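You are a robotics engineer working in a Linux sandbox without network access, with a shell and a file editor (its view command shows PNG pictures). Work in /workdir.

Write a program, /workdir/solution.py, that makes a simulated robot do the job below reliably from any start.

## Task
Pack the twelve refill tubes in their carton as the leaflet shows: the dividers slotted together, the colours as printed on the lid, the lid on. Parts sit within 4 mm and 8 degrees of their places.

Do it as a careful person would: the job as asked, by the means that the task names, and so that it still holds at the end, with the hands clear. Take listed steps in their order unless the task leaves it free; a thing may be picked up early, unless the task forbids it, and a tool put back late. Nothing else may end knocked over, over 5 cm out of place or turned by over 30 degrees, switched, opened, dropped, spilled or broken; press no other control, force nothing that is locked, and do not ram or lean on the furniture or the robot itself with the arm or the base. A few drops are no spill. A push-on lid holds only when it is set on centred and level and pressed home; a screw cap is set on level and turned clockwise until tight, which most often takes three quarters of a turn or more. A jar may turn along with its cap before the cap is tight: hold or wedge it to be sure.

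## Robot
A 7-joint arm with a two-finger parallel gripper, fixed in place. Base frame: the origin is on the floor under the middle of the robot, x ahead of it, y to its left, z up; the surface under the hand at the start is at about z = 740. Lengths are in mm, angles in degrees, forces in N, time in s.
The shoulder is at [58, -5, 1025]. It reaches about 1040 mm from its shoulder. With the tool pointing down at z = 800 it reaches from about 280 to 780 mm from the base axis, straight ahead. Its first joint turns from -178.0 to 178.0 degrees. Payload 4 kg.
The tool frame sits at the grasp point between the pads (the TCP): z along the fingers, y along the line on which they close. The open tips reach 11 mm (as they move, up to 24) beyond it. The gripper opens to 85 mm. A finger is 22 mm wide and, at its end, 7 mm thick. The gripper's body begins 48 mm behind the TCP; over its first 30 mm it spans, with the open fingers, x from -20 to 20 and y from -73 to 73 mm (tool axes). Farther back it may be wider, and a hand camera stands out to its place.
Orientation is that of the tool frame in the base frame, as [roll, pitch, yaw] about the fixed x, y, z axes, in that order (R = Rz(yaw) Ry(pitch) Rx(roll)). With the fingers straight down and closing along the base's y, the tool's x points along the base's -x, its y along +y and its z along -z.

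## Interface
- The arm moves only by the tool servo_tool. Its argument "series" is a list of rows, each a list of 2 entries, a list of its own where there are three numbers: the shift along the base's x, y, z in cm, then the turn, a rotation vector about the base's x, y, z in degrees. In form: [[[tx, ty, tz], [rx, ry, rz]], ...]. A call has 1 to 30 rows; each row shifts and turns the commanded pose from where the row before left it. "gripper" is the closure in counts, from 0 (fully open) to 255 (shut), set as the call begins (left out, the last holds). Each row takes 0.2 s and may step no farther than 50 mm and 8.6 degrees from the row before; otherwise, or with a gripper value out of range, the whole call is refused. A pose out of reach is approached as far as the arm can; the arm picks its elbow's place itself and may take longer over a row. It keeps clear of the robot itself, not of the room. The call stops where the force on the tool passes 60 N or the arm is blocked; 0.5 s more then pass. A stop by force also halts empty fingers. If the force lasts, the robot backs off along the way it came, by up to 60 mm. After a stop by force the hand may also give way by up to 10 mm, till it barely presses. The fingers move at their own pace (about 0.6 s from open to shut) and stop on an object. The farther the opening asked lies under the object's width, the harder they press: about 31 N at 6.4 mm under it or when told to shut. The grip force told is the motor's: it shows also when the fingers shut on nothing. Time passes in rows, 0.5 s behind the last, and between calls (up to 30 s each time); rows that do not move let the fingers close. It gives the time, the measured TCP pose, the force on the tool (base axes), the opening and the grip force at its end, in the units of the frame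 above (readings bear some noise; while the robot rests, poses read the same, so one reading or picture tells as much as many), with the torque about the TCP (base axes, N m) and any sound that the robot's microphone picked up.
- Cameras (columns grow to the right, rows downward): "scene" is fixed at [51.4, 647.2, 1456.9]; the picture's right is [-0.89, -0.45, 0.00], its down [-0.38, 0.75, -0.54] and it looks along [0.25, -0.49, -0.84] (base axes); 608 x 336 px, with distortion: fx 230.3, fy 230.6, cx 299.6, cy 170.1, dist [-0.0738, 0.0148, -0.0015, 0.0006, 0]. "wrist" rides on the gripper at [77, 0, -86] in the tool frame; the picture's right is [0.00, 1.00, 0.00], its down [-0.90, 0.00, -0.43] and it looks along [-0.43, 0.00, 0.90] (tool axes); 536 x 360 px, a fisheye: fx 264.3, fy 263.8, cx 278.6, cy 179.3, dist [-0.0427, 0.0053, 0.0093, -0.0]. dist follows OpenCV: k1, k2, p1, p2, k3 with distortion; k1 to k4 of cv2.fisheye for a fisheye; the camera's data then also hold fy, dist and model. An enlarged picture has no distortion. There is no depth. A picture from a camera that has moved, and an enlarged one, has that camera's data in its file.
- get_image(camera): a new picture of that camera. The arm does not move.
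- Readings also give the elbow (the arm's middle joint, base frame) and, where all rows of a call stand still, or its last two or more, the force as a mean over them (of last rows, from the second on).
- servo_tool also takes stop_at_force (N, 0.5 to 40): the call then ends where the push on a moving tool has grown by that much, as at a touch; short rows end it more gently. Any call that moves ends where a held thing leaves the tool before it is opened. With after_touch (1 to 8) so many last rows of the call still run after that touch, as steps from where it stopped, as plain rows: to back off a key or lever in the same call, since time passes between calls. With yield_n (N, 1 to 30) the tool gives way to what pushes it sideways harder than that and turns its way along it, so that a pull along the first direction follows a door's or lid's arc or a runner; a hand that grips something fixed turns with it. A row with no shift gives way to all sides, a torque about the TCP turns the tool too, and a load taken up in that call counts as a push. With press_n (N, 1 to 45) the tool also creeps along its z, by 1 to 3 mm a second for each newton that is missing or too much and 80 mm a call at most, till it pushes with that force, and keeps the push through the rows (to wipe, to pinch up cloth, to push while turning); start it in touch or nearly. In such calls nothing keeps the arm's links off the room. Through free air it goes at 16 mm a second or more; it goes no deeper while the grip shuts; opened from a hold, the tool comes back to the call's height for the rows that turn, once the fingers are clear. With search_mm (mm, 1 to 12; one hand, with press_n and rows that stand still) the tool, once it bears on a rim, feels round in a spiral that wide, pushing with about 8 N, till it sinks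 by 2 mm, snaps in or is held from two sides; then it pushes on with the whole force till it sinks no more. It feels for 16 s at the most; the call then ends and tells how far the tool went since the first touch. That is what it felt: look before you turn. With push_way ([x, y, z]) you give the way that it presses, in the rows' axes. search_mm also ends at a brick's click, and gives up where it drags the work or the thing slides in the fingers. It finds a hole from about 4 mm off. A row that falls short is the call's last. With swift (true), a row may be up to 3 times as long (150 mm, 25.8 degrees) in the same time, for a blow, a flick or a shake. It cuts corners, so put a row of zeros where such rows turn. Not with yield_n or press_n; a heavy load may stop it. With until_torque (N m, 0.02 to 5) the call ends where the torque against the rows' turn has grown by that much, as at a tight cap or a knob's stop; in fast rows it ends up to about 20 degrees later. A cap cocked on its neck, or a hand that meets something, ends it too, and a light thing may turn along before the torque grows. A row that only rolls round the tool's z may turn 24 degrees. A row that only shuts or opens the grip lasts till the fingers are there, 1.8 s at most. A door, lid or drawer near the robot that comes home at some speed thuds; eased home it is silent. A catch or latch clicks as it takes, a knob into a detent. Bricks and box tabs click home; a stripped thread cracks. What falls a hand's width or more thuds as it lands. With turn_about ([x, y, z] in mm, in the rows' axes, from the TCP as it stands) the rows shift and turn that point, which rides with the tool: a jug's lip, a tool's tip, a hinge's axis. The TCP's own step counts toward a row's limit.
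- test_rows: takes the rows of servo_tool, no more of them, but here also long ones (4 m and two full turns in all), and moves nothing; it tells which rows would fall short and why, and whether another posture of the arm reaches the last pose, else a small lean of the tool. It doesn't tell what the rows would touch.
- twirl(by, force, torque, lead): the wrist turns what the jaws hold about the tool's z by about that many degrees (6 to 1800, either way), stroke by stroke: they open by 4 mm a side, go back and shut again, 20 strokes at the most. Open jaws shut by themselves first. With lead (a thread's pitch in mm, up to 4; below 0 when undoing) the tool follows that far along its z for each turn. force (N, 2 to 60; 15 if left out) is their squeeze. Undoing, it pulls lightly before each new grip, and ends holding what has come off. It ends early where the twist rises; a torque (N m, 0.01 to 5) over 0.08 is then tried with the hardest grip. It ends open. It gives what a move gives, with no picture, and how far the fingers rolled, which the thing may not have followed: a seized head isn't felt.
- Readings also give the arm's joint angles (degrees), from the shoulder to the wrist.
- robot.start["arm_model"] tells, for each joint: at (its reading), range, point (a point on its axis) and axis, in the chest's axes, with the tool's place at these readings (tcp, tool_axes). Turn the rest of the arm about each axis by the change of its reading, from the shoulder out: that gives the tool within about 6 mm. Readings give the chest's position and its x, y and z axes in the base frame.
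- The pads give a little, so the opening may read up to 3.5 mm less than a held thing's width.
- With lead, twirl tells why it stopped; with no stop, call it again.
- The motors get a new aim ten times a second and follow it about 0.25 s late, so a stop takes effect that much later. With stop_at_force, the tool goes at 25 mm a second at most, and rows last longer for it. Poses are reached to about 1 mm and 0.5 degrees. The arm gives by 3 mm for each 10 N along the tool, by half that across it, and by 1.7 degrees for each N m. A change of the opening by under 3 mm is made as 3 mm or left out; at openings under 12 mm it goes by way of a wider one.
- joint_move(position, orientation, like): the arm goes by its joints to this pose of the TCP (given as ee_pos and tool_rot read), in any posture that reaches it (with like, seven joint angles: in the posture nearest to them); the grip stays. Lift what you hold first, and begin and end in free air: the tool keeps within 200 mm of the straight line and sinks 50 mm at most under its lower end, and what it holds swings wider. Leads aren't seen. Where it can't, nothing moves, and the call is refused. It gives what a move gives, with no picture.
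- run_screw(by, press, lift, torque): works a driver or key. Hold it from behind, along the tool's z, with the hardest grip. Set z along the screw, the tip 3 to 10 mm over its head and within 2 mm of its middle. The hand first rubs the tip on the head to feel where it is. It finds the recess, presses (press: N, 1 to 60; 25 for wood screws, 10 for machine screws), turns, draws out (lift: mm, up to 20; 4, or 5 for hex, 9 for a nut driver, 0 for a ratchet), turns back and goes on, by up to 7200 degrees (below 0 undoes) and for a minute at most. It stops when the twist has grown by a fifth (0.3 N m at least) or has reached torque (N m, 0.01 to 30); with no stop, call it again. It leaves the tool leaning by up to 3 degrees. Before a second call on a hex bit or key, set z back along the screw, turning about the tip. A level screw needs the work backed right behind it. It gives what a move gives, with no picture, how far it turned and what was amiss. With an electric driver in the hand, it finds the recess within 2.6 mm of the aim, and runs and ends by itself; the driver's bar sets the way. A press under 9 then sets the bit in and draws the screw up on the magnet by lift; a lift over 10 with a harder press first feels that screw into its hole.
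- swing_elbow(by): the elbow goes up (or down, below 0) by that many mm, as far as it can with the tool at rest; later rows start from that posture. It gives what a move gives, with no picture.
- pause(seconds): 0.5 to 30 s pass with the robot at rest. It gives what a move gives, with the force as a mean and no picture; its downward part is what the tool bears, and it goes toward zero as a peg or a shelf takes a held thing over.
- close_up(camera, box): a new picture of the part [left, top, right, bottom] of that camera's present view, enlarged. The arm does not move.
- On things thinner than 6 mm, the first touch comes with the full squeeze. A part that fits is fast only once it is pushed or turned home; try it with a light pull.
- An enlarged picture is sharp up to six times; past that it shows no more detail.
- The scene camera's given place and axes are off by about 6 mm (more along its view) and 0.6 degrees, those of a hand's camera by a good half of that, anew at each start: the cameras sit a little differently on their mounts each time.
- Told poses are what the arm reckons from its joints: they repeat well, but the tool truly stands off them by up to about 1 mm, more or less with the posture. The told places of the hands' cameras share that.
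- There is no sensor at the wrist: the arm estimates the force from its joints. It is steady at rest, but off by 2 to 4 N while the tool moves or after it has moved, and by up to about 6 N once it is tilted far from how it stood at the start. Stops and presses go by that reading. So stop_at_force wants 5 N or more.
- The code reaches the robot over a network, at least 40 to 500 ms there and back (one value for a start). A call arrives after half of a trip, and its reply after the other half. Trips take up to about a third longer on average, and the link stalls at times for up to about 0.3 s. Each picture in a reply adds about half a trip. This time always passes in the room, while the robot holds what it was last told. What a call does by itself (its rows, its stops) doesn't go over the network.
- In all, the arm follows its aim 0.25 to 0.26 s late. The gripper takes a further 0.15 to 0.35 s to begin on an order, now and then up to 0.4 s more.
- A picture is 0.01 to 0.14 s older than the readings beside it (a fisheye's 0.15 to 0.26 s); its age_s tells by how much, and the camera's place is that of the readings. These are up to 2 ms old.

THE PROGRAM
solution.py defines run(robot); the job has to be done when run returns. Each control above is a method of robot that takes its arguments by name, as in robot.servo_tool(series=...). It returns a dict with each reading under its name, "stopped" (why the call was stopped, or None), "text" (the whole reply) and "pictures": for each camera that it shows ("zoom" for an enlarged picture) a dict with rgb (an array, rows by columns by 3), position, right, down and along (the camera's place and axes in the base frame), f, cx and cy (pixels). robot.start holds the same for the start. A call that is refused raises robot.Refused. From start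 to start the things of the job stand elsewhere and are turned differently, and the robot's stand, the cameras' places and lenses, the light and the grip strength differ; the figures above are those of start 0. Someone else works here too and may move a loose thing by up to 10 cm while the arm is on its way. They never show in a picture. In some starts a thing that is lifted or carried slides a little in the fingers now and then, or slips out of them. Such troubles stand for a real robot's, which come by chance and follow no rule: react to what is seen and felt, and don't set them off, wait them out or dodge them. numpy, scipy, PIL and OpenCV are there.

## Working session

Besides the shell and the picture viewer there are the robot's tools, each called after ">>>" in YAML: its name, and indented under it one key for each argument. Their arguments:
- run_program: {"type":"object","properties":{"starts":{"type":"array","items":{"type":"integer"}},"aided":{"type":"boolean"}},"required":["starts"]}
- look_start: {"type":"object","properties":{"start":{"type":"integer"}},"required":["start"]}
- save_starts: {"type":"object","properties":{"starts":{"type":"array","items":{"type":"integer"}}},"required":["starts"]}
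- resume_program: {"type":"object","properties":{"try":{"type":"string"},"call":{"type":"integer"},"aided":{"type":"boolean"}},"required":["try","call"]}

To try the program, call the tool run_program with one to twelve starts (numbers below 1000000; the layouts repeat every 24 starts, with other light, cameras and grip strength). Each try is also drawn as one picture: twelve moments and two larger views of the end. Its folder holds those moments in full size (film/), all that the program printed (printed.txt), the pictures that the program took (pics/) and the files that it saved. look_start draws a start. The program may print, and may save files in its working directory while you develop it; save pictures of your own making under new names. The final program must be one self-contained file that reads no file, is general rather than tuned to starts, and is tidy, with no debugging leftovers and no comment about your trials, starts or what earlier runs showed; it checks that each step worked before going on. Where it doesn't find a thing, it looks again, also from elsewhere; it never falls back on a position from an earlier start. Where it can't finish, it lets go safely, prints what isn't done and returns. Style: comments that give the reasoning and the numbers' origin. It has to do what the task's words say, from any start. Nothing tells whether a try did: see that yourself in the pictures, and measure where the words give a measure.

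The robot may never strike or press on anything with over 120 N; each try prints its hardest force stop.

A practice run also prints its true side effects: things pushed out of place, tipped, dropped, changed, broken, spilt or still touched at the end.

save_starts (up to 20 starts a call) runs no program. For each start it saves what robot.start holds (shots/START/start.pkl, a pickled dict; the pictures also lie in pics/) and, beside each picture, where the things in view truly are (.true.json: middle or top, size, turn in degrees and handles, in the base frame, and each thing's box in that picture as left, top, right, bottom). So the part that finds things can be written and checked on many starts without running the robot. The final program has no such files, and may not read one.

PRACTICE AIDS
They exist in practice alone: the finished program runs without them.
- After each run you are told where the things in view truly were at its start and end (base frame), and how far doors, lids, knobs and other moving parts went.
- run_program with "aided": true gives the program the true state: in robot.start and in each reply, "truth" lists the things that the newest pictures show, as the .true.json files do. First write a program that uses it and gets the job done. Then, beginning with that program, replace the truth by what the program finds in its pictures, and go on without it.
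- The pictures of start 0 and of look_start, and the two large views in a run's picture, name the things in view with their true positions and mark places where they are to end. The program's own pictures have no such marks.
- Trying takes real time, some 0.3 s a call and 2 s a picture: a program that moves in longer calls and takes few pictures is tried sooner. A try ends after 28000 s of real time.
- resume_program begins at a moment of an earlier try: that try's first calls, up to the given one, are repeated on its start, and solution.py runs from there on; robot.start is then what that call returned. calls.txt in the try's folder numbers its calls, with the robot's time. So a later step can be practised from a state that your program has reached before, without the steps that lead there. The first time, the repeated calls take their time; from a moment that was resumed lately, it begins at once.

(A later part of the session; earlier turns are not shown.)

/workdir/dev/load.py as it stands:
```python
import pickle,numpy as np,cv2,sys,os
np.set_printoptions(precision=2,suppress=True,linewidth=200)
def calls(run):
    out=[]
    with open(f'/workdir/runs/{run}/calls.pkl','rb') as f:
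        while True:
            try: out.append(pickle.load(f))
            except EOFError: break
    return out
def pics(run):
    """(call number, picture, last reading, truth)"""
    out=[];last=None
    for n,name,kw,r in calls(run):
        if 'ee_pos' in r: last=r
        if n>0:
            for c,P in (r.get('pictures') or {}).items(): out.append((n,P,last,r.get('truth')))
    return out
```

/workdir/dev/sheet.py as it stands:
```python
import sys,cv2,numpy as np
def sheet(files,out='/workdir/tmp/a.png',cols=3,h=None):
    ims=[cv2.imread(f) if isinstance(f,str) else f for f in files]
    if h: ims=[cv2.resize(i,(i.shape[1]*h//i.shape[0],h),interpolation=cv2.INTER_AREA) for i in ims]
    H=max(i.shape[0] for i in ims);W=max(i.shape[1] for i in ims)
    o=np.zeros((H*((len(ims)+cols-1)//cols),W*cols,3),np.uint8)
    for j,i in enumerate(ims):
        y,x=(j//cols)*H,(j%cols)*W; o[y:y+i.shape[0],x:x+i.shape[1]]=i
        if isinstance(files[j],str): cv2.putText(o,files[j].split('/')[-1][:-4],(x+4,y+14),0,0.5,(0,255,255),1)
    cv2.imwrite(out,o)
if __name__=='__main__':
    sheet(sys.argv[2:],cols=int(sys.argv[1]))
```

```bash
cd /workdir; cat src/i_*.py
```

```text
# ---------------------------------------------------------------- grips

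SLIDES = (0, 11, 22, 33)    # first guesses at how far a part has slid down the 37 mm long pads


class Grip(Pose):
    """The tool's pose in a part's frame, with the openings at which it holds, comes near and lets go."""

    def __init__(self, pose, width, spread, release):
        super().__init__(pose.p, pose.R)
        self.width, self.spread, self.release = width, spread, release

    def at(self, pose):
        return Grip(pose, self.width, self.spread, self.release)

    def down_to(self, z):
        """Sunk till the hand's lowest corner is at this height of the part."""
        low = min(lowest(hand_boxes(opening), self) for opening in (self.width, self.spread))
        return self.at(self.shifted(UP * (z - low)))


def pinch(at, openings, lean, across=0.0, beyond=0.0):
    """A grip from above that closes along the part's y, with the fingertips `beyond` a point. The hand
    leans by `lean` about that line, and then by `across` about the part's length."""
    axes = turn((across, 0, 0)) @ hand_axes(0, lean)
    return Grip(Pose(at + axes[:, 2] * (beyond - tip_reach(openings[0])), axes), *openings)


# ---------------------------------------------------------------- the things, as the job knows them

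def rectangle(half_length, half_width, z, step=4.0):
    corners = [(-half_length, -half_width, z), (half_length, -half_width, z),
               (half_length, half_width, z), (-half_length, half_width, z)]
    return np.vstack([line(corners[i - 1], corners[i], step) for i in range(4)])


def spun(pose, angle):
    return pose.nudged([0, 0, 0, 0, 0, angle])


def stands(pose):
    return pose.tilt < 10


def levelled(pose, axis):
    """Turned the short way till one of its axes is upright."""
    own = pose.R[:, axis] * np.sign(pose.R[2, axis])
    return Pose(pose.p, turn(unit(np.cross(own, UP)) * angle_between(own, UP)) @ pose.R)


class Thing:
    """`pose` is where it was last seen and `known` whether it is taken to be there still. In its own
    frame, `shape` is points on it and `body` a box round it."""
    pose = None
    known = packed = lost = False

    def __init__(self, bench):
        self.bench = bench

    def free(self, pose):
        return FLAT

    def match(self, sights, guess, free=None):
        """Fits it in the three nearest sights; gives what `fit` gives."""
        sights = sorted((s for s in sights if s.sees(guess(self.shape[::5])).mean() > 0.1),
                        key=lambda s: np.linalg.norm(s.pose.p - guess.p))[:3] or sights[:1]
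        # The first search spans 5 mm to each side, which is less than the way to any like edge.
        span = np.clip(5 * sights[0].focal[0] / np.linalg.norm(sights[0].pose.p - guess.p), 4, 10)
        pose, agree, visible = fit(sights, self.outline, guess, free or self.free(guess), (span, 4, 2))
        LOG('  fit', self.name, guess.local(pose.p), turn_of(guess.R.T @ pose.R), agree, visible, self.plausible(agree, visible))
        return pose, agree, visible

    def confirm(self, sights, guess, free=None):
        """The pose fitted from a guess; None if the sights do not bear it out."""
        pose, agree, visible = self.match(sights, guess, free)
        return pose if self.plausible(agree, visible) else None

    def has_left(self, sight):
        """Whether a picture from close by, which may show little of it, speaks against its pose."""
        pose, agree, visible = self.match([sight], self.pose)
        if self.plausible(agree, visible):
            return np.linalg.norm(pose.p - self.pose.p) > 4
        return visible.sum() >= 15 and agree.sum() < 0.35 * visible.sum()

    def note(self, pose):
        """Takes a new pose, the same way round as before, or None for 'not there'."""
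        self.known = pose is not None
        if pose:
            self.pose = spun(pose, 180) if self.pose and pose.R[:, 0] @ self.pose.R[:, 0] < 0 else pose
            self.lost = False

    def now(self):
        return self.bench.carton.pose * self.place if self.packed else self.pose

    def corners(self, pose=None):
        return (pose or self.now())(box_corners(*self.body[0]))

    def covers(self, point):
        return self.pose is not None and bool((np.abs(self.pose.local(point)) < self.body[0, 1])[:2].all())


class Carton(Thing):
    name = "carton"
    outline = staticmethod(carton_outline)
    body = np.array([[CARTON * (-1, -1, 0), CARTON]])
    shape = np.vstack([rectangle(RIM[0] + d, RIM[1] + d, CARTON[2], 3) for d in (-1, 1.5)]
                      + [rectangle(*RIM, z, 6) for z in (58, 45, 30, 15)]
                      + [line((-130, v, FLOOR + DIVIDER_HEIGHT), (130, v, FLOOR + DIVIDER_HEIGHT)) for v in (-43, 43)])

    @staticmethod
    def plausible(agree, visible):
        """A side and an end fix it; a rim in front of a lit wall may not show."""
        sharp = agree >= np.maximum(7, 0.5 * visible)
        return agree.sum() >= max(25, 0.55 * visible.sum()) and sharp[:2].any() and sharp[2:].any()

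    def search(self, sights, plan):
        guess, score = search_carton(sights, plan, self.bench.table)
        LOG('search carton', guess, score)
        self.note(self.confirm(sights, guess) if score > 0.15 else None)


class Leaflet(Thing):
    shape = (sheet_of(LEAFLET[0] + 5, LEAFLET[1] / 2, 0, 12) + (0, LEAFLET[1] / 2, 0)) @ turn((90 - LEAFLET[2], 0, 0)).T
    body = np.array([[shape.min(0), shape.max(0)]])

    def search(self, sights, plan):
        bench = self.bench
        pose, score = search_leaflet(sights, plan, bench.table, bench.reach.polar(bench.carton.pose.p)[1])
        LOG('search leaflet', pose, score)
        self.note(pose if score > 0.5 else None)


class Rack(Thing):
    """Its frame is level with the tops of its dividers; it is found by them."""

    def __init__(self, bench, half_length, half_width):
        super().__init__(bench)
        self.body = np.array([[(-half_length, -half_width, -RACKED), (half_length, half_width, RACK_HEIGHT - RACKED)]])
        self.shape = np.vstack([sheet_of(half_length, half_width, RACK_HEIGHT - RACKED, 4),
                                rectangle(half_length, half_width, RACK_HEIGHT / 2 - RACKED)])

    def search(self, sights, plan):
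        """Looks for all the dividers that are left in it at once, which tells them from any other line."""
        bench = self.bench
        racked = [d for d in bench.dividers if d.rack is self and d.racked]
        half_length, slots = racked[0].half_length, np.array([d.slot for d in racked])
        others = [(thing.pose, thing.body[0, 1]) for thing in bench.dividers + [bench.carton, bench.lid]
                  if thing.known and not thing.packed and thing not in racked]
        yaws = np.arange(-90, 90, 200 / half_length) + (self.pose.yaw if self.pose else 0)
        guess, score = search_dividers(sights, plan, bench.table, half_length, slots - slots.mean(), yaws, others)
        LOG('search', racked[0].name, guess, score)
        for divider, slot in zip(racked, slots - slots.mean()):
            divider.note(divider.confirm(sights, guess.nudged([0, slot, 0, 0, 0, 0])) if score > 0.3 else None)


class Part(Thing):
    """A thing to be packed. `places` are where its kind goes, in the carton's frame, and `play` how far off
    it can be while in one. The fingers may be made to let go `drop` short of it, and a touch that comes
    earlier than `leeway` means that it has missed. `lying` is its orientation when it has fallen."""
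    place = None
    look_from = 10.0

    def turns(self, pose):
        """The turns about its own z that leave it the same."""
        return (0, 180)

    def settled(self, grip):
        """The grip as it is once the fingers have closed."""
        return grip

    def approach(self, pose, grip):
        """The way from which the hand comes for the last 30 mm."""
        return UP

    def is_ready(self):
        return stands(self.pose)

    def off(self, place):
        return np.abs((self.bench.carton.pose * place).local(self.pose.p))

    def sits(self, place):
        return self.known and self.pose.tilt < 3 and (self.off(place) < self.play).all()

    def in_hand(self, sight, believed):
        """Where it is in the fingers, if a picture tells that better than the way it was taken."""
        return None

    def best_match(self, sight, guesses, free):
        return max((self.match([sight], guess, free) for guess in guesses), key=lambda match: match[1].sum())

    def search_fallen(self, sights, look_round):
        """Looks for it in the carton's free places, then in any pose, with all else left out of the pictures,
        and once more from close by."""
        bench = self.bench
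        for place in self.places:
            if not self.known and not bench.packed_at(place):
                self.note(self.confirm(sights, bench.carton.pose * place))
        if self.known:
            return
        alike = [thing.corners() for thing in self.lookalikes() if thing is not self and (thing.known or thing.packed)]
        for close in (False, True):
            guess, score = hunt([sight.without(alike) for sight in sights], self.probes(), self.lying,
                                (bench.table, bench.table + CARTON[2] + 15))
            LOG('hunt', self.name, guess, guess.tilt, score)
            if score < 0.3:
                return
            if not close:
                sights = look_round(guess.p)
        pose = self.confirm(sights, guess, FREE)
        self.note(pose and self.at_rest(sights, pose))


class Divider(Part):
    """`slot` is its offset across its rack."""
    FACES, EDGES = (DIVIDER_THICKNESS, 17.0, 12.0), (DIVIDER_HEIGHT, 49.0, 46.0)
    SHORT_PLACES = [Pose.flat(u, 0, FLOOR + DIVIDER_HEIGHT, 90) for u in PITCH * np.arange(-2, 3)]
    play = (20, 3, 3)           # the walls fix it lengthwise, and hide its ends
    drop, leeway = 22.0, 30.0   # on a groove's mouth it would stop 40 short
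    lying = turn((90, 0, 0))

    def __init__(self, bench, rack, half_length, slot):
        super().__init__(bench)
        self.rack, self.half_length, self.slot = rack, half_length, slot
        self.body = np.array([[(-half_length, -1.5, -DIVIDER_HEIGHT), (half_length, 1.5, 0)]])
        self.shape = np.vstack([rectangle(half_length, 1.5, z) for z in np.linspace(0, -DIVIDER_HEIGHT, 6)])
        if half_length == SHORT:
            self.name, self.places = "short divider", self.SHORT_PLACES
            self.notches, self.holds = line((0, 0, -3), (0, 0, 3 - NOTCH), 2), (0, -20, 20)
        else:
            self.name, self.places, self.look_from = "long divider", [Pose(UP * (FLOOR + DIVIDER_HEIGHT))], 60.0
            self.notches = np.vstack([line((u, 0, 3 - DIVIDER_HEIGHT), (u, 0, -3 - NOTCH), 2) for u in PITCH * np.arange(-2, 3)])
            self.holds = PITCH * np.array([-0.5, 0.5, -1.5, 1.5])

    def outline(self, sight, pose):
        """In the carton the walls hide the ends."""
        if not stands(pose):
            return face_outline(self.half_length, pose)
        return divider_outline(self.half_length)[:2 if self.bench.carton.covers(pose.p) else 4]

    @staticmethod
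    def plausible(agree, visible):
        return agree[:2].sum() >= max(12, 0.6 * visible[:2].sum()) and (agree[2:].sum() >= 3 or visible[2:].sum() < 5)

    @property
    def racked(self):
        """Unless it has been taken out, or was seen elsewhere."""
        if self.packed or self.lost or self is self.bench.held:
            return False
        return not self.pose or stands(self.pose) and abs(self.pose.p[2] - self.bench.table - RACKED) < 3

    def note(self, pose):
        super().note(pose)
        if pose and self.racked:
            if self.rack.pose and self.pose.R[:, 0] @ self.rack.pose.R[:, 0] < 0:
                self.pose = spun(self.pose, 180)
            self.rack.note(self.pose.nudged([0, -self.slot, 0, 0, 0, 0]))

    def in_slot(self):
        return self.rack.pose.nudged([0, self.slot, 0, 0, 0, 0])

    def is_ready(self):
        return self.racked or stands(self.pose) and self.bench.carton.covers(self.pose.p)

    def search(self, sights, plan):
        if self.racked:
            self.rack.search(sights, plan)
        else:
            self.note(self.confirm(sights, self.in_slot()))

    def lookalikes(self):
        return self.bench.dividers + [self.bench.lid, self.bench.leaflet]

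    def probes(self):
        x, z = self.half_length, DIVIDER_HEIGHT / 2
        inside, outside = (rectangle(x + d, z + d, 0, x / 5)[:, [0, 2, 1]] - UP * z for d in (-3, 3))
        return [("face", inside, 1.0), ("face", outside, -0.8)]

    def at_rest(self, sights, pose):
        """Flat if it nearly is, and turned so that the notches are where they show."""
        if abs(pose.R[2, 1]) > np.cos(np.radians(4)):
            pose = levelled(pose, 1)
        return min(pose, pose.nudged([0, 0, -DIVIDER_HEIGHT, 0, 180, 0]), key=lambda way: sum(
            sample(s.fields["light"], s.project(way(self.notches))).sum() for s in sights if s.sees(pose(self.shape)).all()))

    def grips(self, pose):
        """By the faces, as deep as the rack allows, for it may slide; the long one over a cell, between two
        notches. One that leans is taken where it overhangs; one that lies, by its long edges."""
        if stands(pose):
            for x, lean, across in product(self.holds, range(-40, 41, 8), range(-9, 10, 3)):
                grip = pinch((x, 0, 0), self.FACES, lean, across).down_to(RACK_HEIGHT - RACKED + 0.5)
                yield 0.2 * abs(lean) + 4 * abs(across) + 0.15 * abs(x), grip
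            return
        ends = (13 - self.half_length, self.half_length - 13)
        for x, depth, lean, across in product((0,) + ends, (22, 14), (0, -25, 25), (0, -10, 10, -20, 20)):
            grip = pinch((x, 0, -depth), (DIVIDER_THICKNESS, 17.0 + abs(across) / 2, 12.0), lean, across)
            yield 0.2 * abs(lean) + 0.3 * abs(across) + 22 - depth, grip
        face = Pose((0, 0, -DIVIDER_HEIGHT / 2), turn((-90, 0, 0)))
        for x, yaw, across in product(np.linspace(*ends, 5), (0, 180), (0, -15, 15)):
            grip = pinch((x, 0, 0), self.EDGES, 0, across, 1.5 + 20 * np.tan(np.radians(abs(across))))
            yield 0.5 * abs(across) + 4 * abs(x) / self.half_length, grip.at(spun(face, yaw) * grip)

    def settled(self, grip):
        """Held by the faces, it lines up with the pads, however they stood."""
        if grip.width > DIVIDER_THICKNESS:
            return grip
        closing, normal = grip.R[:, 1] * np.sign(grip.R[1, 1]), np.array([0.0, 1.0, 0.0])
        axes = turn(unit(np.cross(closing, normal)) * angle_between(closing, normal)) @ grip.R
        tips = grip(UP * tip_reach(grip.width)) * (1, 0, 1)
        return grip.at(Pose(tips - axes[:, 2] * tip_reach(grip.width), axes))

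    def approach(self, pose, grip):
        return pose.R[:, 2] if grip.width == DIVIDER_THICKNESS else -pose.R @ grip.R[:, 2]

    def rests(self):
        """Its slot; and, on the way there from lying flat, leaning at 45 degrees on a rack and past its corner."""
        slope, props = 45.0, []
        for rack, side, end in product(self.bench.racks, (0, 90, 180, 270), (-1, 1)):
            along, out = np.abs(rack.body[0, 1] @ turn((0, 0, side)))[:2]
            if rack.known and along > self.half_length / 2:
                x = end * max(along + 36 - self.half_length, 0)
                edge = spun(rack.pose, side).nudged([x, out, RACK_HEIGHT - RACKED, 90 - slope, 0, 0])
                props.append(edge.nudged([0, 1.5, DIVIDER_HEIGHT - RACK_HEIGHT / np.sin(np.radians(slope)), 0, 0, 0]))
        return [self.in_slot()], props


class Tube(Part):
    play = (9, 9, 3)
    drop, leeway = 34.0, 36.0   # on the dividers it would stop 40 short
    lying = turn((0, 90, 0))
    body = np.array([[(-TUBE_RADIUS, -TUBE_RADIUS, -TUBE_HEIGHT / 2), (TUBE_RADIUS, TUBE_RADIUS, TUBE_HEIGHT / 2)]])
    shape = np.vstack([ring(TUBE_RADIUS, 32) + UP * z for z in (30, 18, 6, -6, -18, -30)] + [ring(8, 8) + UP * 30])
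    places = [Pose((dot[0], np.sign(dot[1]) * ROW, FLOOR + TUBE_HEIGHT / 2)) for dot in lid_dots()]

    def __init__(self, bench, colour):
        super().__init__(bench)
        self.colour, self.name = colour, colour + " tube"

    def free(self, pose):
        return UPRIGHT if stands(pose) else FLAT

    def outline(self, sight, pose):
        """In a cell only the cap shows."""
        carton = self.bench.carton
        in_cell = stands(pose) and carton.covers(pose.p) and pose.p[2] < carton.pose.p[2] + TUBE_HEIGHT
        return tube_outline(self.colour, sight, pose)[:1 if in_cell else 3]

    @staticmethod
    def plausible(agree, visible):
        """Glare may hide the cap's edge, and another tube the foot."""
        return agree.sum() >= max(8, 0.5 * visible.sum()) and agree[0] >= 0.25 * visible[0]

    def search(self, sights, plan):
        """Brings all loose tubes of this colour up to date, as far as the sights show the plan's square."""
        bench = self.bench
        tubes = [tube for tube in bench.loose(self.colour) if tube is not bench.held]
        # The lid's dots and a lying tube can look like a standing one.
        blinds = [bench.carton, bench.lid]
        lying = [tube.pose.p for tube in tubes if tube.known and not stands(tube.pose)]
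        found = [self.confirm(sights, guess) for guess in search_tubes(sights, plan, bench.table, self.colour)
                 if not any(thing.known and thing.covers(guess.p) for thing in blinds)
                 and all(np.linalg.norm(guess.p - p) > 45 for p in lying)]
        found, unseen = [pose for pose in found if pose], []
        for tube in tubes:
            same = [pose for pose in found if tube.known and np.linalg.norm(pose.p - tube.pose.p) < 20]
            found = [pose for pose in found if pose not in same]
            if same:
                tube.note(same[0])
                continue
            if tube.known and plan.covers(tube.pose.p) and any(s.sees(tube.pose(tube.shape)).all() for s in sights):
                seen = tube.confirm(sights, tube.pose)
                tube.note(seen)
                if seen:
                    continue
            unseen.append(tube)
        # A tube more than expected is one that was lost, or else one that came here from out of sight.
        for pose in found:
            if unseen:
                tube = min(unseen, key=lambda t: t.known * 1000 + (np.linalg.norm(t.pose.p - pose.p) if t.pose else 500))
                if not tube.known or np.linalg.norm(tube.pose.p - pose.p) < 130:
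                    tube.note(pose)
                    unseen.remove(tube)

    def in_hand(self, sight, believed):
        """Only after a clear slide, and only if both cap and foot show: one alone leaves its distance open."""
        pose, agree, _ = self.best_match(sight, [believed.shifted(-UP * slide) for slide in SLIDES], SHIFT)
        return pose if agree[0] >= 4 and agree[1:2].sum() >= 8 and np.linalg.norm(pose.p - believed.p) > 7 else None

    def note(self, pose):
        """How a standing one is turned does not matter."""
        super().note(Pose(pose.p) if pose and stands(pose) else pose)

    def lookalikes(self):
        return [tube for tube in self.bench.tubes if tube.colour == self.colour] + [self.bench.lid, self.bench.leaflet]

    def probes(self):
        """The pale base tells its foot from its cap."""
        coloured = np.vstack([ring(12, 6) + UP * z for z in (-19, -4, 11, 26)])
        return [(self.colour, coloured, 1.0), ("base", ring(9, 6) - UP * 27, 0.3)]

    def at_rest(self, sights, pose):
        """With its y level, so that the fingers close level too."""
        y = unit(np.cross(UP, pose.R[:, 2]) + 1e-6)
        return Pose(pose.p, np.column_stack([np.cross(y, pose.R[:, 2]), y, pose.R[:, 2]]))

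    def turns(self, pose):
        return range(0, 360, 10) if stands(pose) else (0, 180)

    def grips(self, pose):
        """Deep, for it may slide by 23 mm; by the cap alone where there is no room for that. A lying one is
        taken with the hand leaning toward its cap, so that it can be stood up with a lean the other way."""
        width = 2 * TUBE_RADIUS
        if stands(pose):
            for depth, lean in product((28, 18, 11, 6), range(0, 51, 10)):
                grip = pinch(UP * (TUBE_HEIGHT / 2 - depth), (width, 48.0 if depth > 11 else 37.0, 36.5), lean)
                yield 0.3 * lean + 28 - depth, grip
        else:
            for z, lean, spread in product((0, 12), range(-100, 101, 10), (48.0, 38.0)):
                yield 0.2 * abs(abs(lean) - 45) + 0.2 * z + 0.5 * (48 - spread), pinch(UP * z, (width, spread, 40.0), lean, 0, 6)

    def rests(self):
        """Standing on a free spot; and, on the way there, lying with the cap toward the robot."""
        spots = self.bench.free_spots(self)
        return ([Pose(spot + UP * TUBE_HEIGHT / 2) for spot in spots],
                [Pose(spot + UP * TUBE_RADIUS, turn((0, 0, self.bench.reach.polar(spot)[1] + by)) @ self.lying)
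                 for spot, by in product(spots, (180, 135, -135))])


class Lid(Part):
    name = "lid"
    play = (4, 4, 2.5)
    drop, leeway, look_from = 0.0, 4.0, 25.0
    lying = np.eye(3)
    outline = staticmethod(lid_outline)
    body = np.array([[(-LID[0], -LID[1], -LID[2]), (LID[0], LID[1], 0)]])
    shape = np.vstack([sheet_of(*LID[:2], 0, 8), rectangle(*LID[:2], -14), sheet_of(*BAR[:2], BAR[2], 4)])
    places = [Pose(UP * (CARTON[2] + 2.5))]
    colours = home = None

    @staticmethod
    def plausible(agree, visible):
        """Shifted by one dot it would match as well, but for the dots at one end."""
        shown = np.flatnonzero(visible >= 8)
        return agree.sum() >= max(30, 0.6 * visible.sum()) and (agree[shown] < 0.25 * visible[shown]).sum() < 2

    def search(self, sights, plan):
        guess, score = search_lid(sights, plan, self.bench.table + LID[2], np.arange(0, 180, 4))
        LOG('search lid', guess, score)
        self.note(self.confirm(sights, guess) if score > 0.4 else None)
        if self.known:
            self.home, self.colours = self.pose, self.colours or read_lid(sights, self.pose)
            self.known = self.colours is not None

    def is_ready(self):
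        return True

    def in_hand(self, sight, believed):
        """It may have slid, and its bar may have turned square with pads that leaned."""
        closing = believed.R.T @ sight.tool.R[:, 1]
        bar = Pose(UP * (BAR[2] - 5))
        square = believed * bar.nudged([0, 0, 0, np.degrees(np.arctan(closing[2] / closing[1])), 0, 0]) * bar.inverse()
        guesses = [pose.shifted(-UP * slide) for pose in (believed, square) for slide in SLIDES[:3]]
        pose, agree, visible = self.best_match(sight, guesses, FREE)
        return pose if self.plausible(agree, visible) else None

    def lookalikes(self):
        return [tube for tube in self.bench.loose() if tube.known] + [self.bench.leaflet]

    def probes(self):
        return [("dot", np.vstack([dot + ring(8, 3) for dot in lid_dots()]), 1.0),
                ("white", np.vstack([dot + ring(21, 8)[1::4] for dot in lid_dots()]), 0.5)]

    def at_rest(self, sights, pose):
        return pose if pose.R[2, 2] > 0 else pose.nudged([0, 0, 0, 180, 0, 0])

    def turns(self, pose):
        """Either way round only if the print reads the same both ways."""
        return (0, 180) if self.colours == self.colours[::-1] else (0,)

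    def grips(self, pose):
        """Across the handle's bar, with the tips 2 mm over the lid."""
        for x, yaw, lean, across in product((0, -20, 20), {0, 180} - set(self.turns(pose)[1:]), range(-40, 41, 10), range(-35, 36, 7)):
            grip = pinch((x, 0, 0), (2 * BAR[1], 34.0, 30.0), lean, across).down_to(2.0)
            # Leaning across, the pads are to be centred on the bar, not their tips.
            off = grip.p[1] + grip.R[1, 2] * (BAR[2] - 5 - grip.p[2]) / grip.R[2, 2]
            yield 0.2 * abs(lean) + 0.6 * abs(across) + 0.2 * abs(x), grip.at(Pose.flat(0, 0, 0, yaw) * grip.shifted((0, -off, 0)))

    def rests(self):
        return [self.home], []
```

```bash
cd /workdir; cat src/k_*.py
```

```text
# ---------------------------------------------------------------- the job

class Trouble(Exception):
    """A step went wrong in a way that looking and trying again may mend."""


class Impasse(Exception):
    """Nothing is left to try."""


def apart(a, b):
    """How far two poses differ, with a degree counted as 2 mm, as at a long part's end."""
    return float(np.linalg.norm(a.p - b.p) + 2 * np.linalg.norm(turn_of(a.R @ b.R.T)))


class Packer:
    # Overviews as (radius from the shoulder, azimuth from the carton): a near and a far ring, then the fringe.
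    OVERVIEWS = ((340, 0), (340, 40), (540, 35), (540, 0), (540, -35), (340, -40))
    FRINGE = ((440, -20), (440, 20), (440, -65), (440, 60), (620, -35), (620, 30), (300, -75), (300, 70))

    def __init__(self, robot):
        self.robot, self.arm = robot, Arm(robot)
        self.reach = self.arm.reach
        self.bench = Bench(self.reach)
        self.mount, self.mat = np.zeros(6), None

    # ---- moving

    def holds(self, grip):
        """The pads give, and a tube that hangs by its cap's edge reads thinner still."""
        return max(grip.width - 7, 1.2) < self.arm.opening < grip.width + 5

    def load(self):
        """Where the held part is taken to be."""
        return self.arm.tool * self.bench.grip.inverse()

    def check_hold(self):
        """The fingers close up on a part that slips out, and the move ends there."""
        bench, part = self.bench, self.bench.held
        if part and not self.holds(bench.grip):
            part.pose, part.lost = self.load(), True
            bench.held = bench.grip = None
            raise Trouble(f"the {part.name} slipped out of the fingers")

    def travel(self, goal):
        """Up, across and down to the goal."""
        bench, arm = self.bench, self.arm
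        for _ in range(3):
            start, end = (bench.lifted(tool, arm.opening) for tool in (arm.tool, goal))
            poses = bench.way_across(arm, start, end)
            if start.p[2] > arm.tool.p[2] + 1:
                poses = arm.way(arm.tool, start, 20.0, arc=False) + poses
            if end.p[2] > goal.p[2] + 1:
                poses += arm.way(end, goal, arc=False)
            arrived = arm.follow(poses)
            self.check_hold()
            arm.raise_elbow()
            if arrived:
                return
        raise Trouble("the arm did not get through: " + str(arm.last["stopped"] or "out of reach"))

    def feel(self, *goals, force=8):
        """Lines up over the first goal and feels its way through them at 20 mm/s; gives how far short it ended.
        8 N is clear of the 4 N by which the force reading strays."""
        arm = self.arm
        arm.straight(Pose((*goals[0].p[:2], arm.tool.p[2]), goals[0].R))
        self.check_hold()
        legs = zip((arm.tool,) + goals, goals)
        arm.follow([pose for start, end in legs for pose in arm.way(start, end, 4.0, arc=False)], stop_at_force=force)
        self.check_hold()
        return float(np.linalg.norm(arm.tool.p - goals[-1].p))

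    def rise(self, back=UP):
        """Backs off 20 mm, then goes up to where it passes over everything."""
        arm = self.arm
        clear = arm.tool.shifted(20 * back)
        arm.follow(arm.way(arm.tool, clear, 10.0, arc=False)
                   + arm.way(clear, self.bench.lifted(clear, arm.opening), 15.0, arc=False))
        self.check_hold()

    def let_go(self, pose):
        """Opens just enough, and leaves the part to be looked at in the pose it was meant to have."""
        bench, part, grip = self.bench, self.bench.held, self.bench.grip
        self.arm.grip(grip.release)
        bench.held = bench.grip = None
        part.pose, part.known = pose, False
        self.rise(part.approach(pose, grip))

    # ---- looking

    def look(self):
        picture = self.robot.get_image(camera="wrist")["pictures"]["wrist"]
        sight = Sight(picture, self.arm.tool, self.arm.opening, self.mat).remount(self.mount)
        self.mat = sight.mat
        return sight

    def past_load(self, sight):
        part = self.bench.held
        return sight.without([self.load()(1.05 * box_corners(*part.body[0]))]) if part else sight

    def overview(self, radius, azimuth):
        """From 320 mm over the table. The camera looks 25 degrees back along the hand; the lean swings it outward."""
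        azimuth = np.clip(azimuth, -110, 110)
        axes = hand_axes(azimuth, np.interp(radius, (340, 540), (8, 35)), azimuth)
        self.travel(Pose(self.reach.point(radius, azimuth, self.bench.table + 320), axes))
        return self.past_load(self.look())

    def look_round(self, point):
        """Three close sights of a point, from its left, its front and its right."""
        radius, azimuth = self.reach.polar(point)
        sights = []
        for yaw, lean, back in ((-80, 0, 30), (0, 20, 50), (80, 0, 30)):
            spot = self.reach.point(np.clip(radius, 410, 640) - back, azimuth, self.bench.table + 185)
            self.travel(Pose(spot, hand_axes(azimuth + yaw, lean, azimuth)))
            sights.append(self.look())
        return sights

    def watch_tubes(self, sights, point):
        """Brings the loose tubes round a point up to date, for they may have been moved into the way."""
        plan = Plan(point, 130)
        for colour in COLOURS:
            for tube in self.bench.loose(colour)[:1]:
                tube.search(sights, plan)

    def find(self, thing):
        """Looks from over the thing's last place, then from ever farther overviews, till it is seen. A part
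        that is not found as it should stand is taken to have fallen, and the round is made once more."""
        bench = self.bench
        azimuth = self.reach.polar(bench.carton.pose.p)[1]
        spots = [(radius, azimuth + by) for radius, by in self.FRINGE + self.OVERVIEWS]
        if thing.pose:
            radius, toward = self.reach.polar(thing.pose.p)
            spots.sort(key=lambda spot: np.linalg.norm(self.reach.point(spot[0] + 90, spot[1], 0) - thing.pose.p))
            spots[:0] = [(np.clip(radius - 110, 320, 620), toward + by) for by in (-7, 7)]
        for _ in range(2):
            sights = []
            for radius, toward in spots:
                sights.append(self.overview(radius, toward))
                if thing.lost and len(sights) < 2:
                    continue
                thing.search(sights[-4:], Plan(self.reach.point(radius + 130, toward, 0), 450, 2.5))
                if thing.lost:
                    thing.search_fallen(sights[-3:], self.look_round)
                if thing.known:
                    return
            thing.lost = isinstance(thing, Part)
        raise Impasse(f"the {thing.name} was not found")

    def work_azimuth(self):
        """Which way the red and blue things on the mat lie in the scene camera's picture."""
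        scene = Sight(self.robot.start["pictures"]["scene"])
        on_mat = cv2.blur(scene.fields["mat"], (25, 25)) > 0.3
        rows, columns = np.nonzero(on_mat & (np.maximum(scene.fields["red"], scene.fields["blue"]) > 0.7))
        polar = map(self.reach.polar, scene.on_level(np.column_stack([columns, rows]), TABLE + TUBE_HEIGHT / 2))
        near = [azimuth for radius, azimuth in polar if 300 < radius < 950 and abs(azimuth) < 110]
        return float(np.percentile(near, 75) if len(near) > 20 else self.reach.polar(self.arm.tool.p)[1])

    def survey(self):
        """Finds the carton, calibrates the camera on it, and finds everything round it."""
        bench, carton = self.bench, self.bench.carton
        sights = []
        for azimuth in self.work_azimuth() + np.array([0, 35, -35, 70, -70, 105, -105]):
            sights.append(self.overview(430, azimuth))
            carton.search(sights, Plan(self.reach.point(600, azimuth, 0), 450, 2.5))
            if carton.known:
                break
        else:
            raise Impasse("the carton was not found")
        azimuth = self.reach.polar(carton.pose.p)[1]
        sights += [self.overview(radius, azimuth + by) for radius, by in self.OVERVIEWS]
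        middle = self.reach.point(600, azimuth, 0)
        bench.leaflet.search(sights, Plan(middle, 500, 4.0))
        sights += self.look_round(carton.pose.p)
        self.mount, carton.pose = calibrate(sights, carton.pose)
        bench.table = carton.pose.p[2]
        sights = [sight.remount(self.mount) for sight in sights]
        LOG('mount', self.mount, carton.pose, fit(sights, carton_outline, carton.pose)[1:])
        plan = Plan(middle, 600, 2.5)
        bench.note_bare_mat(sights, plan)
        for thing in [bench.lid, *bench.racks] + bench.tubes[::4]:
            thing.search(sights, plan)
        LOG('unknown', [part.name for part in bench.parts if not part.known])
        if not bench.lid.known:
            self.find(bench.lid)

    # ---- taking and putting

    def choose(self, parts, place):
        """A part and a grip for it, and whether it can go straight to the place or has to be set down on the way."""
        bench = self.bench
        # Far parts are held askew, which the carton's middle leaves more room for than its ends.
        order = 1 if abs(place.p[0]) > 2.2 * PITCH else -1
        known = sorted((part for part in parts if part.known), key=lambda part: order * self.reach.polar(part.pose.p)[0])
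        strays = [part for part in known if not part.is_ready() or bench.carton.covers(part.pose.p)]
        for group in (strays, known):
            for part in group:
                grip = part.is_ready() and bench.plan(part, part.pose, [bench.carton.pose * place], part.drop)
                if grip:
                    return part, grip, True
            for part in group:
                for targets, drop in bench.rests(part):
                    grip = bench.plan(part, part.pose, targets, drop)
                    if grip:
                        return part, grip, False
        raise Impasse(f"there is no way to take the {parts[0].name}")

    def take(self, part, grip):
        """Looks at the part from above and again between the fingers, and closes them."""
        bench, arm = self.bench, self.arm
        if abs(arm.opening - grip.spread) > 2:
            arm.grip(grip.spread)
        self.travel(bench.way_in(part, part.pose, grip)[0])
        sights, expected = [self.look()], part.pose
        self.watch_tubes(sights, expected.p)
        if part.is_ready():
            part.note(part.confirm(sights, part.pose))
        if not part.known or apart(part.pose, expected) > 10:
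            raise Trouble(f"the {part.name} was not where it had been seen")
        _, near, tool = bench.way_in(part, part.pose, grip)
        if bench.room(tool, grip.spread, bench.around(part)) < -0.5:
            raise Trouble(f"something stood too near the {part.name}")
        if self.feel(near, tool) > 3 or part.has_left(self.look()):
            fault = f"the {part.name} was not between the fingers"
        else:
            arm.grip(0)
            if self.holds(grip):
                bench.held, bench.grip, part.known = part, part.settled(grip.at(part.pose.inverse() * arm.tool)), False
                return
            fault = f"the fingers closed to {arm.opening:.0f} mm on the {part.name}"
            arm.grip(grip.spread)
        part.known, part.lost = False, not part.is_ready()
        self.rise(part.approach(part.pose, grip))
        raise Trouble(fault)

    def viewpoints(self, above):
        """Where to see the carton from. Over its place a part may leave neither end in view; the lid hides it
        all, but from 150 mm aside and some way on the camera sees both sides and an end."""
        bench = self.bench
        ahead = unit(above.R[:, 0] * (1, 1, 0))
        if bench.held is bench.lid:
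            aside = min((bench.carton.pose.R[:, 1] * v for v in (-150, 150)), key=lambda v: self.reach.polar(above.p + v)[0])
            spots = [above.shifted(aside + ahead * u + UP * 20) for u in (50, 90, 10)]
        else:
            spots = [above] + [above.shifted(ahead * u + UP * 20) for u in (70, -70)]
        return [spot for spot in spots if self.reach.allows(spot, 3)] or [above]

    def aim(self, part, place):
        """Brings the held part near its place, and looks at both. Gives the pose that it is to have, and how
        far short of that the fingers have to let go."""
        bench, carton = self.bench, self.bench.carton
        for _ in range(4):
            if not carton.known:
                self.find(carton)
            _, target, height = bench.best_put(part, bench.grip, [carton.pose * place], part.drop)
            if not target:
                raise Trouble(f"there is no way to put the {part.name} in as it is held")
            sights, expected, grip = [], carton.pose, bench.grip
            for spot in self.viewpoints(bench.raised(target * grip, grip.width, part, grip)):
                self.travel(spot)
                sight = self.look()
                LOG('HELD', self.robot.n, part.name, self.load())
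                seen = part.in_hand(sight, self.load())
                if seen:
                    LOG('in hand', self.load().local(seen.p), turn_of(self.load().R.T @ seen.R))
                    bench.grip = grip.at(seen.inverse() * self.arm.tool)
                sights.append(self.past_load(sight))
                carton.note(carton.confirm(sights, expected))
                if carton.known:
                    break
            if carton.known and apart(carton.pose, expected) < 8 and apart(bench.grip, grip) < 8:
                return carton.pose * expected.inverse() * target, height
        raise Trouble("the carton was not where it had been seen")

    def put(self, part, place):
        """Lowers the part into its place, lets go if it got there, and looks where it is."""
        bench, arm, carton = self.bench, self.arm, self.bench.carton
        target, height = self.aim(part, place)
        grip, goal = bench.grip, target * bench.grip
        # Aiming 1.5 mm low makes sure that a part which can reach the floor does.
        self.feel(goal.shifted(UP * (height - 1.5)))
        left = arm.tool.p[2] - goal.p[2]
        LOG('left', part.name, height, left)
        arrived = left < part.leeway
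        if arrived and part is bench.lid:
            # Pressed home with 25 N, under which the arm gives 7.5 mm; if it goes all the way, nothing is under it.
            arrived = not arm.straight(goal.shifted(-UP * 14), step=2.0, stop_at_force=25)
            self.check_hold()
        elif arrived:
            arrived = not carton.has_left(self.past_load(self.look()))
        if not arrived:
            carton.known = False
            self.rise()
            raise Trouble(f"the {part.name} missed its place, {left:.0f} mm short of home")
        self.let_go(target)
        if isinstance(part, Divider) and left > 3:
            self.tamp(target, grip)
        part.note(part.confirm([self.look()], target, FREE if part is bench.lid else None))
        part.lost = not part.known
        LOG('placed', part.known and (carton.pose * place).local(part.pose.p))

    def tamp(self, pose, grip):
        """Follows a divider that was let go early down with one of the shut fingertips."""
        self.arm.grip(0)
        left = self.feel(pose * Grip(grip.shifted((0, 3.5, 0)), 0, 0, 0).down_to(-2), force=15)
        LOG('tamped', left)
        self.rise()

    def set_down(self):
        """Puts the held part on the best of its resting places, else where it was taken."""
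        bench, part, grip = self.bench, self.bench.held, self.bench.grip
        options = (bench.best_put(part, grip, targets, drop) for targets, drop in bench.rests(part))
        _, target, height = next((option for option in options if option[1]), (0, part.pose, 0.0))
        LOG('SET DOWN', part.name, target, height)
        self.travel(bench.raised(target * grip, grip.width, part, grip))
        self.watch_tubes([self.past_load(self.look())], target.p)
        if isinstance(part, Tube) and clearance(part.body, target, bench.obstacles()) < 0:
            raise Trouble(f"the spot for the {part.name} was taken")
        left = self.feel((target * grip).shifted(UP * (height - 1.5)))
        LOG('left', left)
        self.let_go(target)
        part.note(part.confirm([self.look()], target) if stands(target) else None)
        part.lost = not part.known

    def install(self, parts, place):
        """Brings one of these parts to the place; after a mishap it takes stock and goes on from there."""
        bench = self.bench
        parts = [part for part in parts if not part.packed]
        for _ in range(12):
            try:
                if bench.held:
                    self.set_down()
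                if not bench.carton.known or any(part.lost for part in parts if part is not bench.lid):
                    self.find(bench.carton)
                for part in parts:
                    if not part.known and (part.pose or not any(other.known for other in parts)):
                        self.find(part)
                    if part.sits(place):
                        part.packed, part.place = True, place
                        return
                part, grip, direct = self.choose(parts, place)
                LOG('TAKE', part.name, part.pose, direct)
                self.take(part, grip)
                self.rise()
                if direct:
                    self.put(part, place)
            except Trouble as trouble:
                print("Again:", trouble)
        raise Impasse(f"a {parts[0].name} would not go in")

    def centre(self, tube):
        """Slides a tube that stands off the middle of its cell there, if the fingers have room."""
        bench = self.bench
        target = bench.carton.pose * tube.place
        tube.packed = False
        grip = bench.plan(tube, tube.pose, [target], 0.0)
        try:
            if grip:
                self.take(tube, grip)
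                self.arm.straight((target * bench.grip).shifted(UP), step=2.0)
                self.let_go(target)
        except Trouble as trouble:
            print("Left off centre:", trouble)
        tube.packed = True

    def inspect(self):
        """Looks at all tubes before the lid hides them. 3 mm leaves 1 of the task's 4 to the camera's error."""
        bench, carton = self.bench, self.bench.carton
        sights = self.look_round(carton.pose.p)
        carton.note(carton.confirm(sights, carton.pose))
        if not carton.known:
            self.find(carton)
            sights = self.look_round(carton.pose.p)
        for tube in bench.tubes:
            tube.note(tube.confirm(sights, tube.now()))
            tube.packed = tube.sits(tube.place)
        LOG('inspect', [np.round(tube.off(tube.place)[:2], 1).tolist() if tube.known else None for tube in bench.tubes])
        for tube in bench.tubes:
            if tube.packed and np.linalg.norm(tube.off(tube.place)) > 3:
                self.centre(tube)

    def pack(self):
        """In the leaflet's order: short dividers, long divider, back row, front row, lid."""
        bench = self.bench
        self.survey()
        for parts in (bench.dividers[:-1], bench.dividers[-1:]):
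            for place in parts[0].places:
                self.install(parts, place)
        away = bench.carton.pose.R[:, 1] @ (bench.carton.pose.p - self.reach.shoulder)
        cells = sorted(zip(Tube.places, bench.lid.colours), key=lambda cell: -away * cell[0].p[1])
        for _ in range(3):
            for place, colour in cells:
                if not bench.packed_at(place):
                    self.install(bench.loose(colour), place)
            self.inspect()
            if not bench.loose():
                break
        else:
            raise Impasse("the tubes would not stay in their cells")
        self.install([bench.lid], Lid.places[0])

    def withdraw(self):
        """Sets down what is still held and takes the hand well clear."""
        if self.bench.held:
            self.set_down()
        self.rise()
        self.arm.straight(self.arm.tool.shifted(UP * 40))


def run(robot):
    packer = Packer(robot)
    for step in (packer.pack, packer.withdraw):
        try:
            step()
        except (Trouble, Impasse, robot.Refused) as reason:
            print("Stopped:", reason)
    left = [part.name for part in packer.bench.parts if not part.packed]
    print("Not packed: " + ", ".join(left) if left else "Packed.")
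```

```bash
cd /workdir; grep -n -v '^  ' runs/017_start5/log.txt | cut -c1-200 | head -70
```

```text
3:search carton P[[581.1 162.4 740. ]|[ 0.   0.  97.5]] 0.68
17:search leaflet P[[697.5 120.6 740. ]|[ -0.   -0.  -94.9]] 0.90
24:mount [ 2.38  0.91  4.93 -0.04 -0.23 -0.23] P[[578.7 159.3 741.4]|[ 0.  0. 97.]] (array([294, 321, 141, 138]), array([344, 331, 156, 154]))
25:search lid P[[606.  484.1 768.4]|[ 0.  0. 88.]] 0.99
27:search short divider P[[388.5 474.1 791.4]|[  0.   0. -10.]] 0.83
33:search long divider P[[496.  466.6 791.4]|[  0.    0.  -80.7]] 0.84
47:unknown ['yellow tube']
48:plan short divider P[[398.  539.  791.4]|[  0.    0.  -10.7]] 0.18 [0. 0. 0.] [ 0.    0.   -1.05]
49:TAKE short divider P[[398.  539.  791.4]|[  0.    0.  -10.7]] True
62:HELD 30 short divider P[[589.   71.3 883.9]|[-0.   0.2  6.8]]
66:left short divider 0.00 -0.20
73:placed [-0.   -0.32  0.  ]
74:plan short divider P[[391.6 507.4 791.4]|[  0.    0.  -10.7]] 0.17 [0. 0. 0.] [ 0.    0.   -1.05]
75:TAKE short divider P[[391.6 507.4 791.4]|[  0.    0.  -10.7]] True
88:HELD 46 short divider P[[584.6 114.9 883.4]|[ 0.1 -0.2  6.9]]
92:left short divider 0.00 2.5
99:placed [0.   0.09 0.  ]
100:plan short divider P[[386.5 475.9 791.4]|[  0.    0.  -10.7]] 0.16 [0. 0. 0.] [ 0.    0.   -1.05]
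101:TAKE short divider P[[386.5 475.9 791.4]|[  0.    0.  -10.7]] True
114:HELD 62 short divider P[[578.2 159.1 883.3]|[ 0.  -0.2  6.9]]
118:left short divider 0.00 -0.10
125:placed [-0.   0.3  0. ]
126:plan short divider P[[379.8 444.6 791.4]|[  0.    0.  -10.6]] 0.15 [0. 0. 0.] [ 0.    0.   -1.05]
127:TAKE short divider P[[379.8 444.6 791.4]|[  0.    0.  -10.6]] True
140:HELD 78 short divider P[[573.3 203.  883. ]|[ 0.1 -0.2  6.6]]
144:left short divider 0.00 -0.10
151:placed [-0.    0.12  0.  ]
152:plan short divider P[[373.8 413.1 791.4]|[  0.    0.  -10.6]] 0.13 [0. 0. 0.] [ 0.    0.   -1.05]
153:TAKE short divider P[[373.8 413.1 791.4]|[  0.    0.  -10.6]] True
165:PRINT Again: the short divider slipped out of the fingers
168:search carton P[[579.2 158.  741.4]|[ 0.   0.  97.5]] 0.79
176:hunt short divider P[[420.1 385.6 736.2]|[  0.8 136.  108.8]] 102.5 0.91
183:hunt short divider P[[417.4 345.2 740.8]|[82.5 -3.1 -2.8]] 82.6 0.95
185:plan short divider P[[416.8 345.1 742.1]|[90.  -3.1 -3.1]] inf None None
186:plan short divider P[[384.5 552.2 770.7]|[ 44.9  -4.4 -10.6]] 8.7 [-20.   0.   0.] [-37.     8.36   0.97]
187:plan short divider P[[415.9 546.1 770.7]|[ 44.9  -4.4 -10.6]] 8.2 [-20.   0.   0.] [37.    8.36  0.97]
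188:plan short divider P[[346.4 414.2 770.7]|[37.5 30.9 74.5]] 4.8 [0. 0. 0.] [-37.     0.     2.45]
189:plan short divider P[[371.8 543.8 770.7]|[37.5 30.9 74.5]] 27.2 [-21. -24.   0.] [26.67  7.58  6.82]
190:plan short divider P[[386.3 395.4 770.7]|[  6.3  64.9 156.7]] 6.3 [20.  0.  0.] [-37.     8.36   0.97]
191:plan short divider P[[354.9 401.6 770.7]|[  6.3  64.9 156.7]] 6.5 [20.  0.  0.] [37.    8.36  0.97]
192:plan short divider P[[424.4 533.4 770.7]|[ 32.5 -39.5 -95.3]] 5.0 [0. 0. 0.] [-37.     0.     2.45]
193:plan short divider P[[398.9 403.9 770.7]|[ 32.5 -39.5 -95.3]] 6.2 [0. 0. 0.] [37.   -0.    2.45]
194:plan short divider P[[501.2 530.7 770.7]|[ 37.  -31.9 -77. ]] inf None None
195:plan short divider P[[519.3 410.1 770.7]|[ 37.  -31.9 -77. ]] inf None None
196:plan short divider P[[492.  406.  770.7]|[33.1 38.5 92.9]] inf None None
197:plan short divider P[[474.  526.6 770.7]|[33.1 38.5 92.9]] inf None None
198:plan short divider P[[416.8 345.1 742.1]|[90.  -3.1 -3.1]] 9.9 [-90.   0.   0.] [  0.    21.02 -20.  ]
199:TAKE short divider P[[416.8 345.1 742.1]|[90.  -3.1 -3.1]] False
210:PRINT Again: the fingers closed to 0 mm on the short divider
213:search carton P[[579.2 159.8 741.4]|[ 0.   0.  97.5]] 0.81
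221:hunt short divider P[[420.6 384.9 734.2]|[  2.1 138.1 109.5]] 103.1 0.90
229:hunt short divider P[[417.4 344.7 745.1]|[77.9 -2.3 -2.3]] 78.0 0.98
231:plan short divider P[[416.9 344.4 742.5]|[90.  -3.2 -3.2]] inf None None
232:plan short divider P[[384.5 552.2 770.7]|[ 44.9  -4.4 -10.6]] 8.7 [-20.   0.   0.] [-37.     8.36   0.97]
233:plan short divider P[[415.9 546.1 770.7]|[ 44.9  -4.4 -10.6]] 8.2 [-20.   0.   0.] [37.    8.36  0.97]
234:plan short divider P[[346.4 414.2 770.7]|[37.5 30.9 74.5]] 4.8 [0. 0. 0.] [-37.     0.     2.45]
235:plan short divider P[[371.8 543.8 770.7]|[37.5 30.9 74.5]] 27.2 [-21. -24.   0.] [26.67  7.58  6.82]
236:plan short divider P[[386.3 395.4 770.7]|[  6.3  64.9 156.7]] 6.3 [20.  0.  0.] [-37.     8.36   0.97]
237:plan short divider P[[354.9 401.6 770.7]|[  6.3  64.9 156.7]] 6.5 [20.  0.  0.] [37.    8.36  0.97]
238:plan short divider P[[424.4 533.4 770.7]|[ 32.5 -39.5 -95.3]] 5.0 [0. 0. 0.] [-37.     0.     2.45]
239:plan short divider P[[398.9 403.9 770.7]|[ 32.5 -39.5 -95.3]] 6.2 [0. 0. 0.] [37.   -0.    2.45]
240:plan short divider P[[501.2 530.7 770.7]|[ 37.  -31.9 -77. ]] inf None None
241:plan short divider P[[519.3 410.1 770.7]|[ 37.  -31.9 -77. ]] inf None None
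242:plan short divider P[[492.  406.  770.7]|[33.1 38.5 92.9]] inf None None
243:plan short divider P[[474.  526.6 770.7]|[33.1 38.5 92.9]] inf None None
244:plan short divider P[[416.9 344.4 742.5]|[90.  -3.2 -3.2]] 9.2 [-90.   0.   0.] [  0.    21.02 -20.  ]
245:TAKE short divider P[[416.9 344.4 742.5]|[90.  -3.2 -3.2]] False
255:PRINT Again: the fingers closed to 0 mm on the short divider
258:search carton P[[579.6 159.7 741.4]|[ 0.   0.  97.5]] 0.80
266:hunt short divider P[[420.3 384.1 735.3]|[  5.1 138.4 112.3]] 101.9 0.92
```

```bash
cd /workdir; cat dev/show.py dev/show2.py dev/env.py dev/final.py; ls runs/017_start5
```

```text
from env import *
class Lazy(dict):
    def __getitem__(s,n):
        P,last,T=dict.__getitem__(s,n)
        x=Sight(P,tool_of(last),last['gripper_width']).remount(s.mount); x.n=n; x.truth=T; return x
    def items(s): return ((n,s[n]) for n in list(s))
import re
def S_(run):
    D=Lazy({n:(P,last,T) for n,P,last,T in pics(run) if P.get('model')=='fisheye'})
    m=re.search(r'^mount \[(.*?)\] P\[\[(.*?)\]\|\[(.*?)\]\]',open(f'/workdir/runs/{run}/log.txt').read(),re.M)
    D.mount=np.array(m[1].split(),float) if m else np.zeros(6)
    if m: D.carton=Pose(np.array(m[2].split(),float),turn(np.array(m[3].split(),float)))
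    return D
def lab(s):
    im=bgr(s); cv2.putText(im,str(s.n),(4,16),0,.6,(0,255,255),2); return im
from show import *
# show2.py RUN:n,n RUN:n ...
ims=[]
for a in sys.argv[1:]:
    r,ns=a.split(':'); D=S_(r)
    ims+=[lab(D[int(n)]) for n in ns.split(',')]
sheet(ims,cols=3 if len(ims)!=4 else 2)
import glob
from load import *
from sheet import sheet
for _f in sorted(glob.glob('/workdir/src/*.py')): exec(compile(open(_f).read(),_f,'exec'))
def LOG(*a): print(*a)
def tool_of(last): return Pose(last['ee_pos'],Rotation.from_euler('xyz',last['tool_rot'],degrees=True).as_matrix())
def sights(run):
    out=[]
    for n,P,last,T in pics(run):
        if P.get('model')!='fisheye': continue
        t=tool_of(last)
        s=Sight(P,t,last['gripper_width']); s.n=n; s.truth=T; out.append(s)
    return out
def bgr(s): return s.rgb[...,::-1].copy()
def dots(im,px,c=(0,255,255),k=1):
    for p in np.reshape(px,(-1,2)): cv2.circle(im,tuple(((p+.5)*k*16-8).astype(int).tolist()),12,c,-1,cv2.LINE_AA,4)
    return im
def paint(s):
    F=s.fields; o=np.zeros((s.height,s.width,3),np.float32)
    for k,c in dict(red=(0,0,255),blue=(255,60,0),yellow=(0,255,255),card=(40,90,140),mat=(0,90,0),white=(255,255,255)).items(): o+=F[k][...,None]*c
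    return np.clip(o*(0.25+.75*s.clear[...,None])+(1-s.clear[...,None])*(60,0,60),0,255).astype(np.uint8)
SET=(0,1,4,5,10,14,15,17,22,23)
from env import *
import re
for run in sys.argv[1:]:
    best={}
    C=calls(run); carton=None; T=[]
    for n,_,_,r in C:
        t=r.get('truth') or []
        k=[x for x in t if 'refill tube' in x['name'] and abs(x['centre'][2]-773)<1.5]
        if len(k)>=len(T) and any(x['name']=='tube carton' for x in t): T=k; carton=[x for x in t if x['name']=='tube carton'][0]
    if not carton: print(run,'no truth'); continue
    P=Pose.flat(*carton['centre'],carton['yaw']); o=[]
    L=np.array([P.local(x['centre'])[:2] for x in T]).reshape(-1,2)
    for x,l in zip(T,L):
        u=(np.round(l[0]/44-.5)+.5)*44; v=np.sign(l[1])*22.25
        o.append((v,u,x['name'][0],*(l-(u,v))))
    o.sort()
    print(run,len(o),' '.join(f"{c}({a:.0f},{b:.0f})" for v,u,c,a,b in o),'max %.1f'%max([np.hypot(a,b) for *_,a,b in o] or [0]))
calls.pkl
calls.txt
film
film.png
log.txt
pics
printed.txt
solution.py
```

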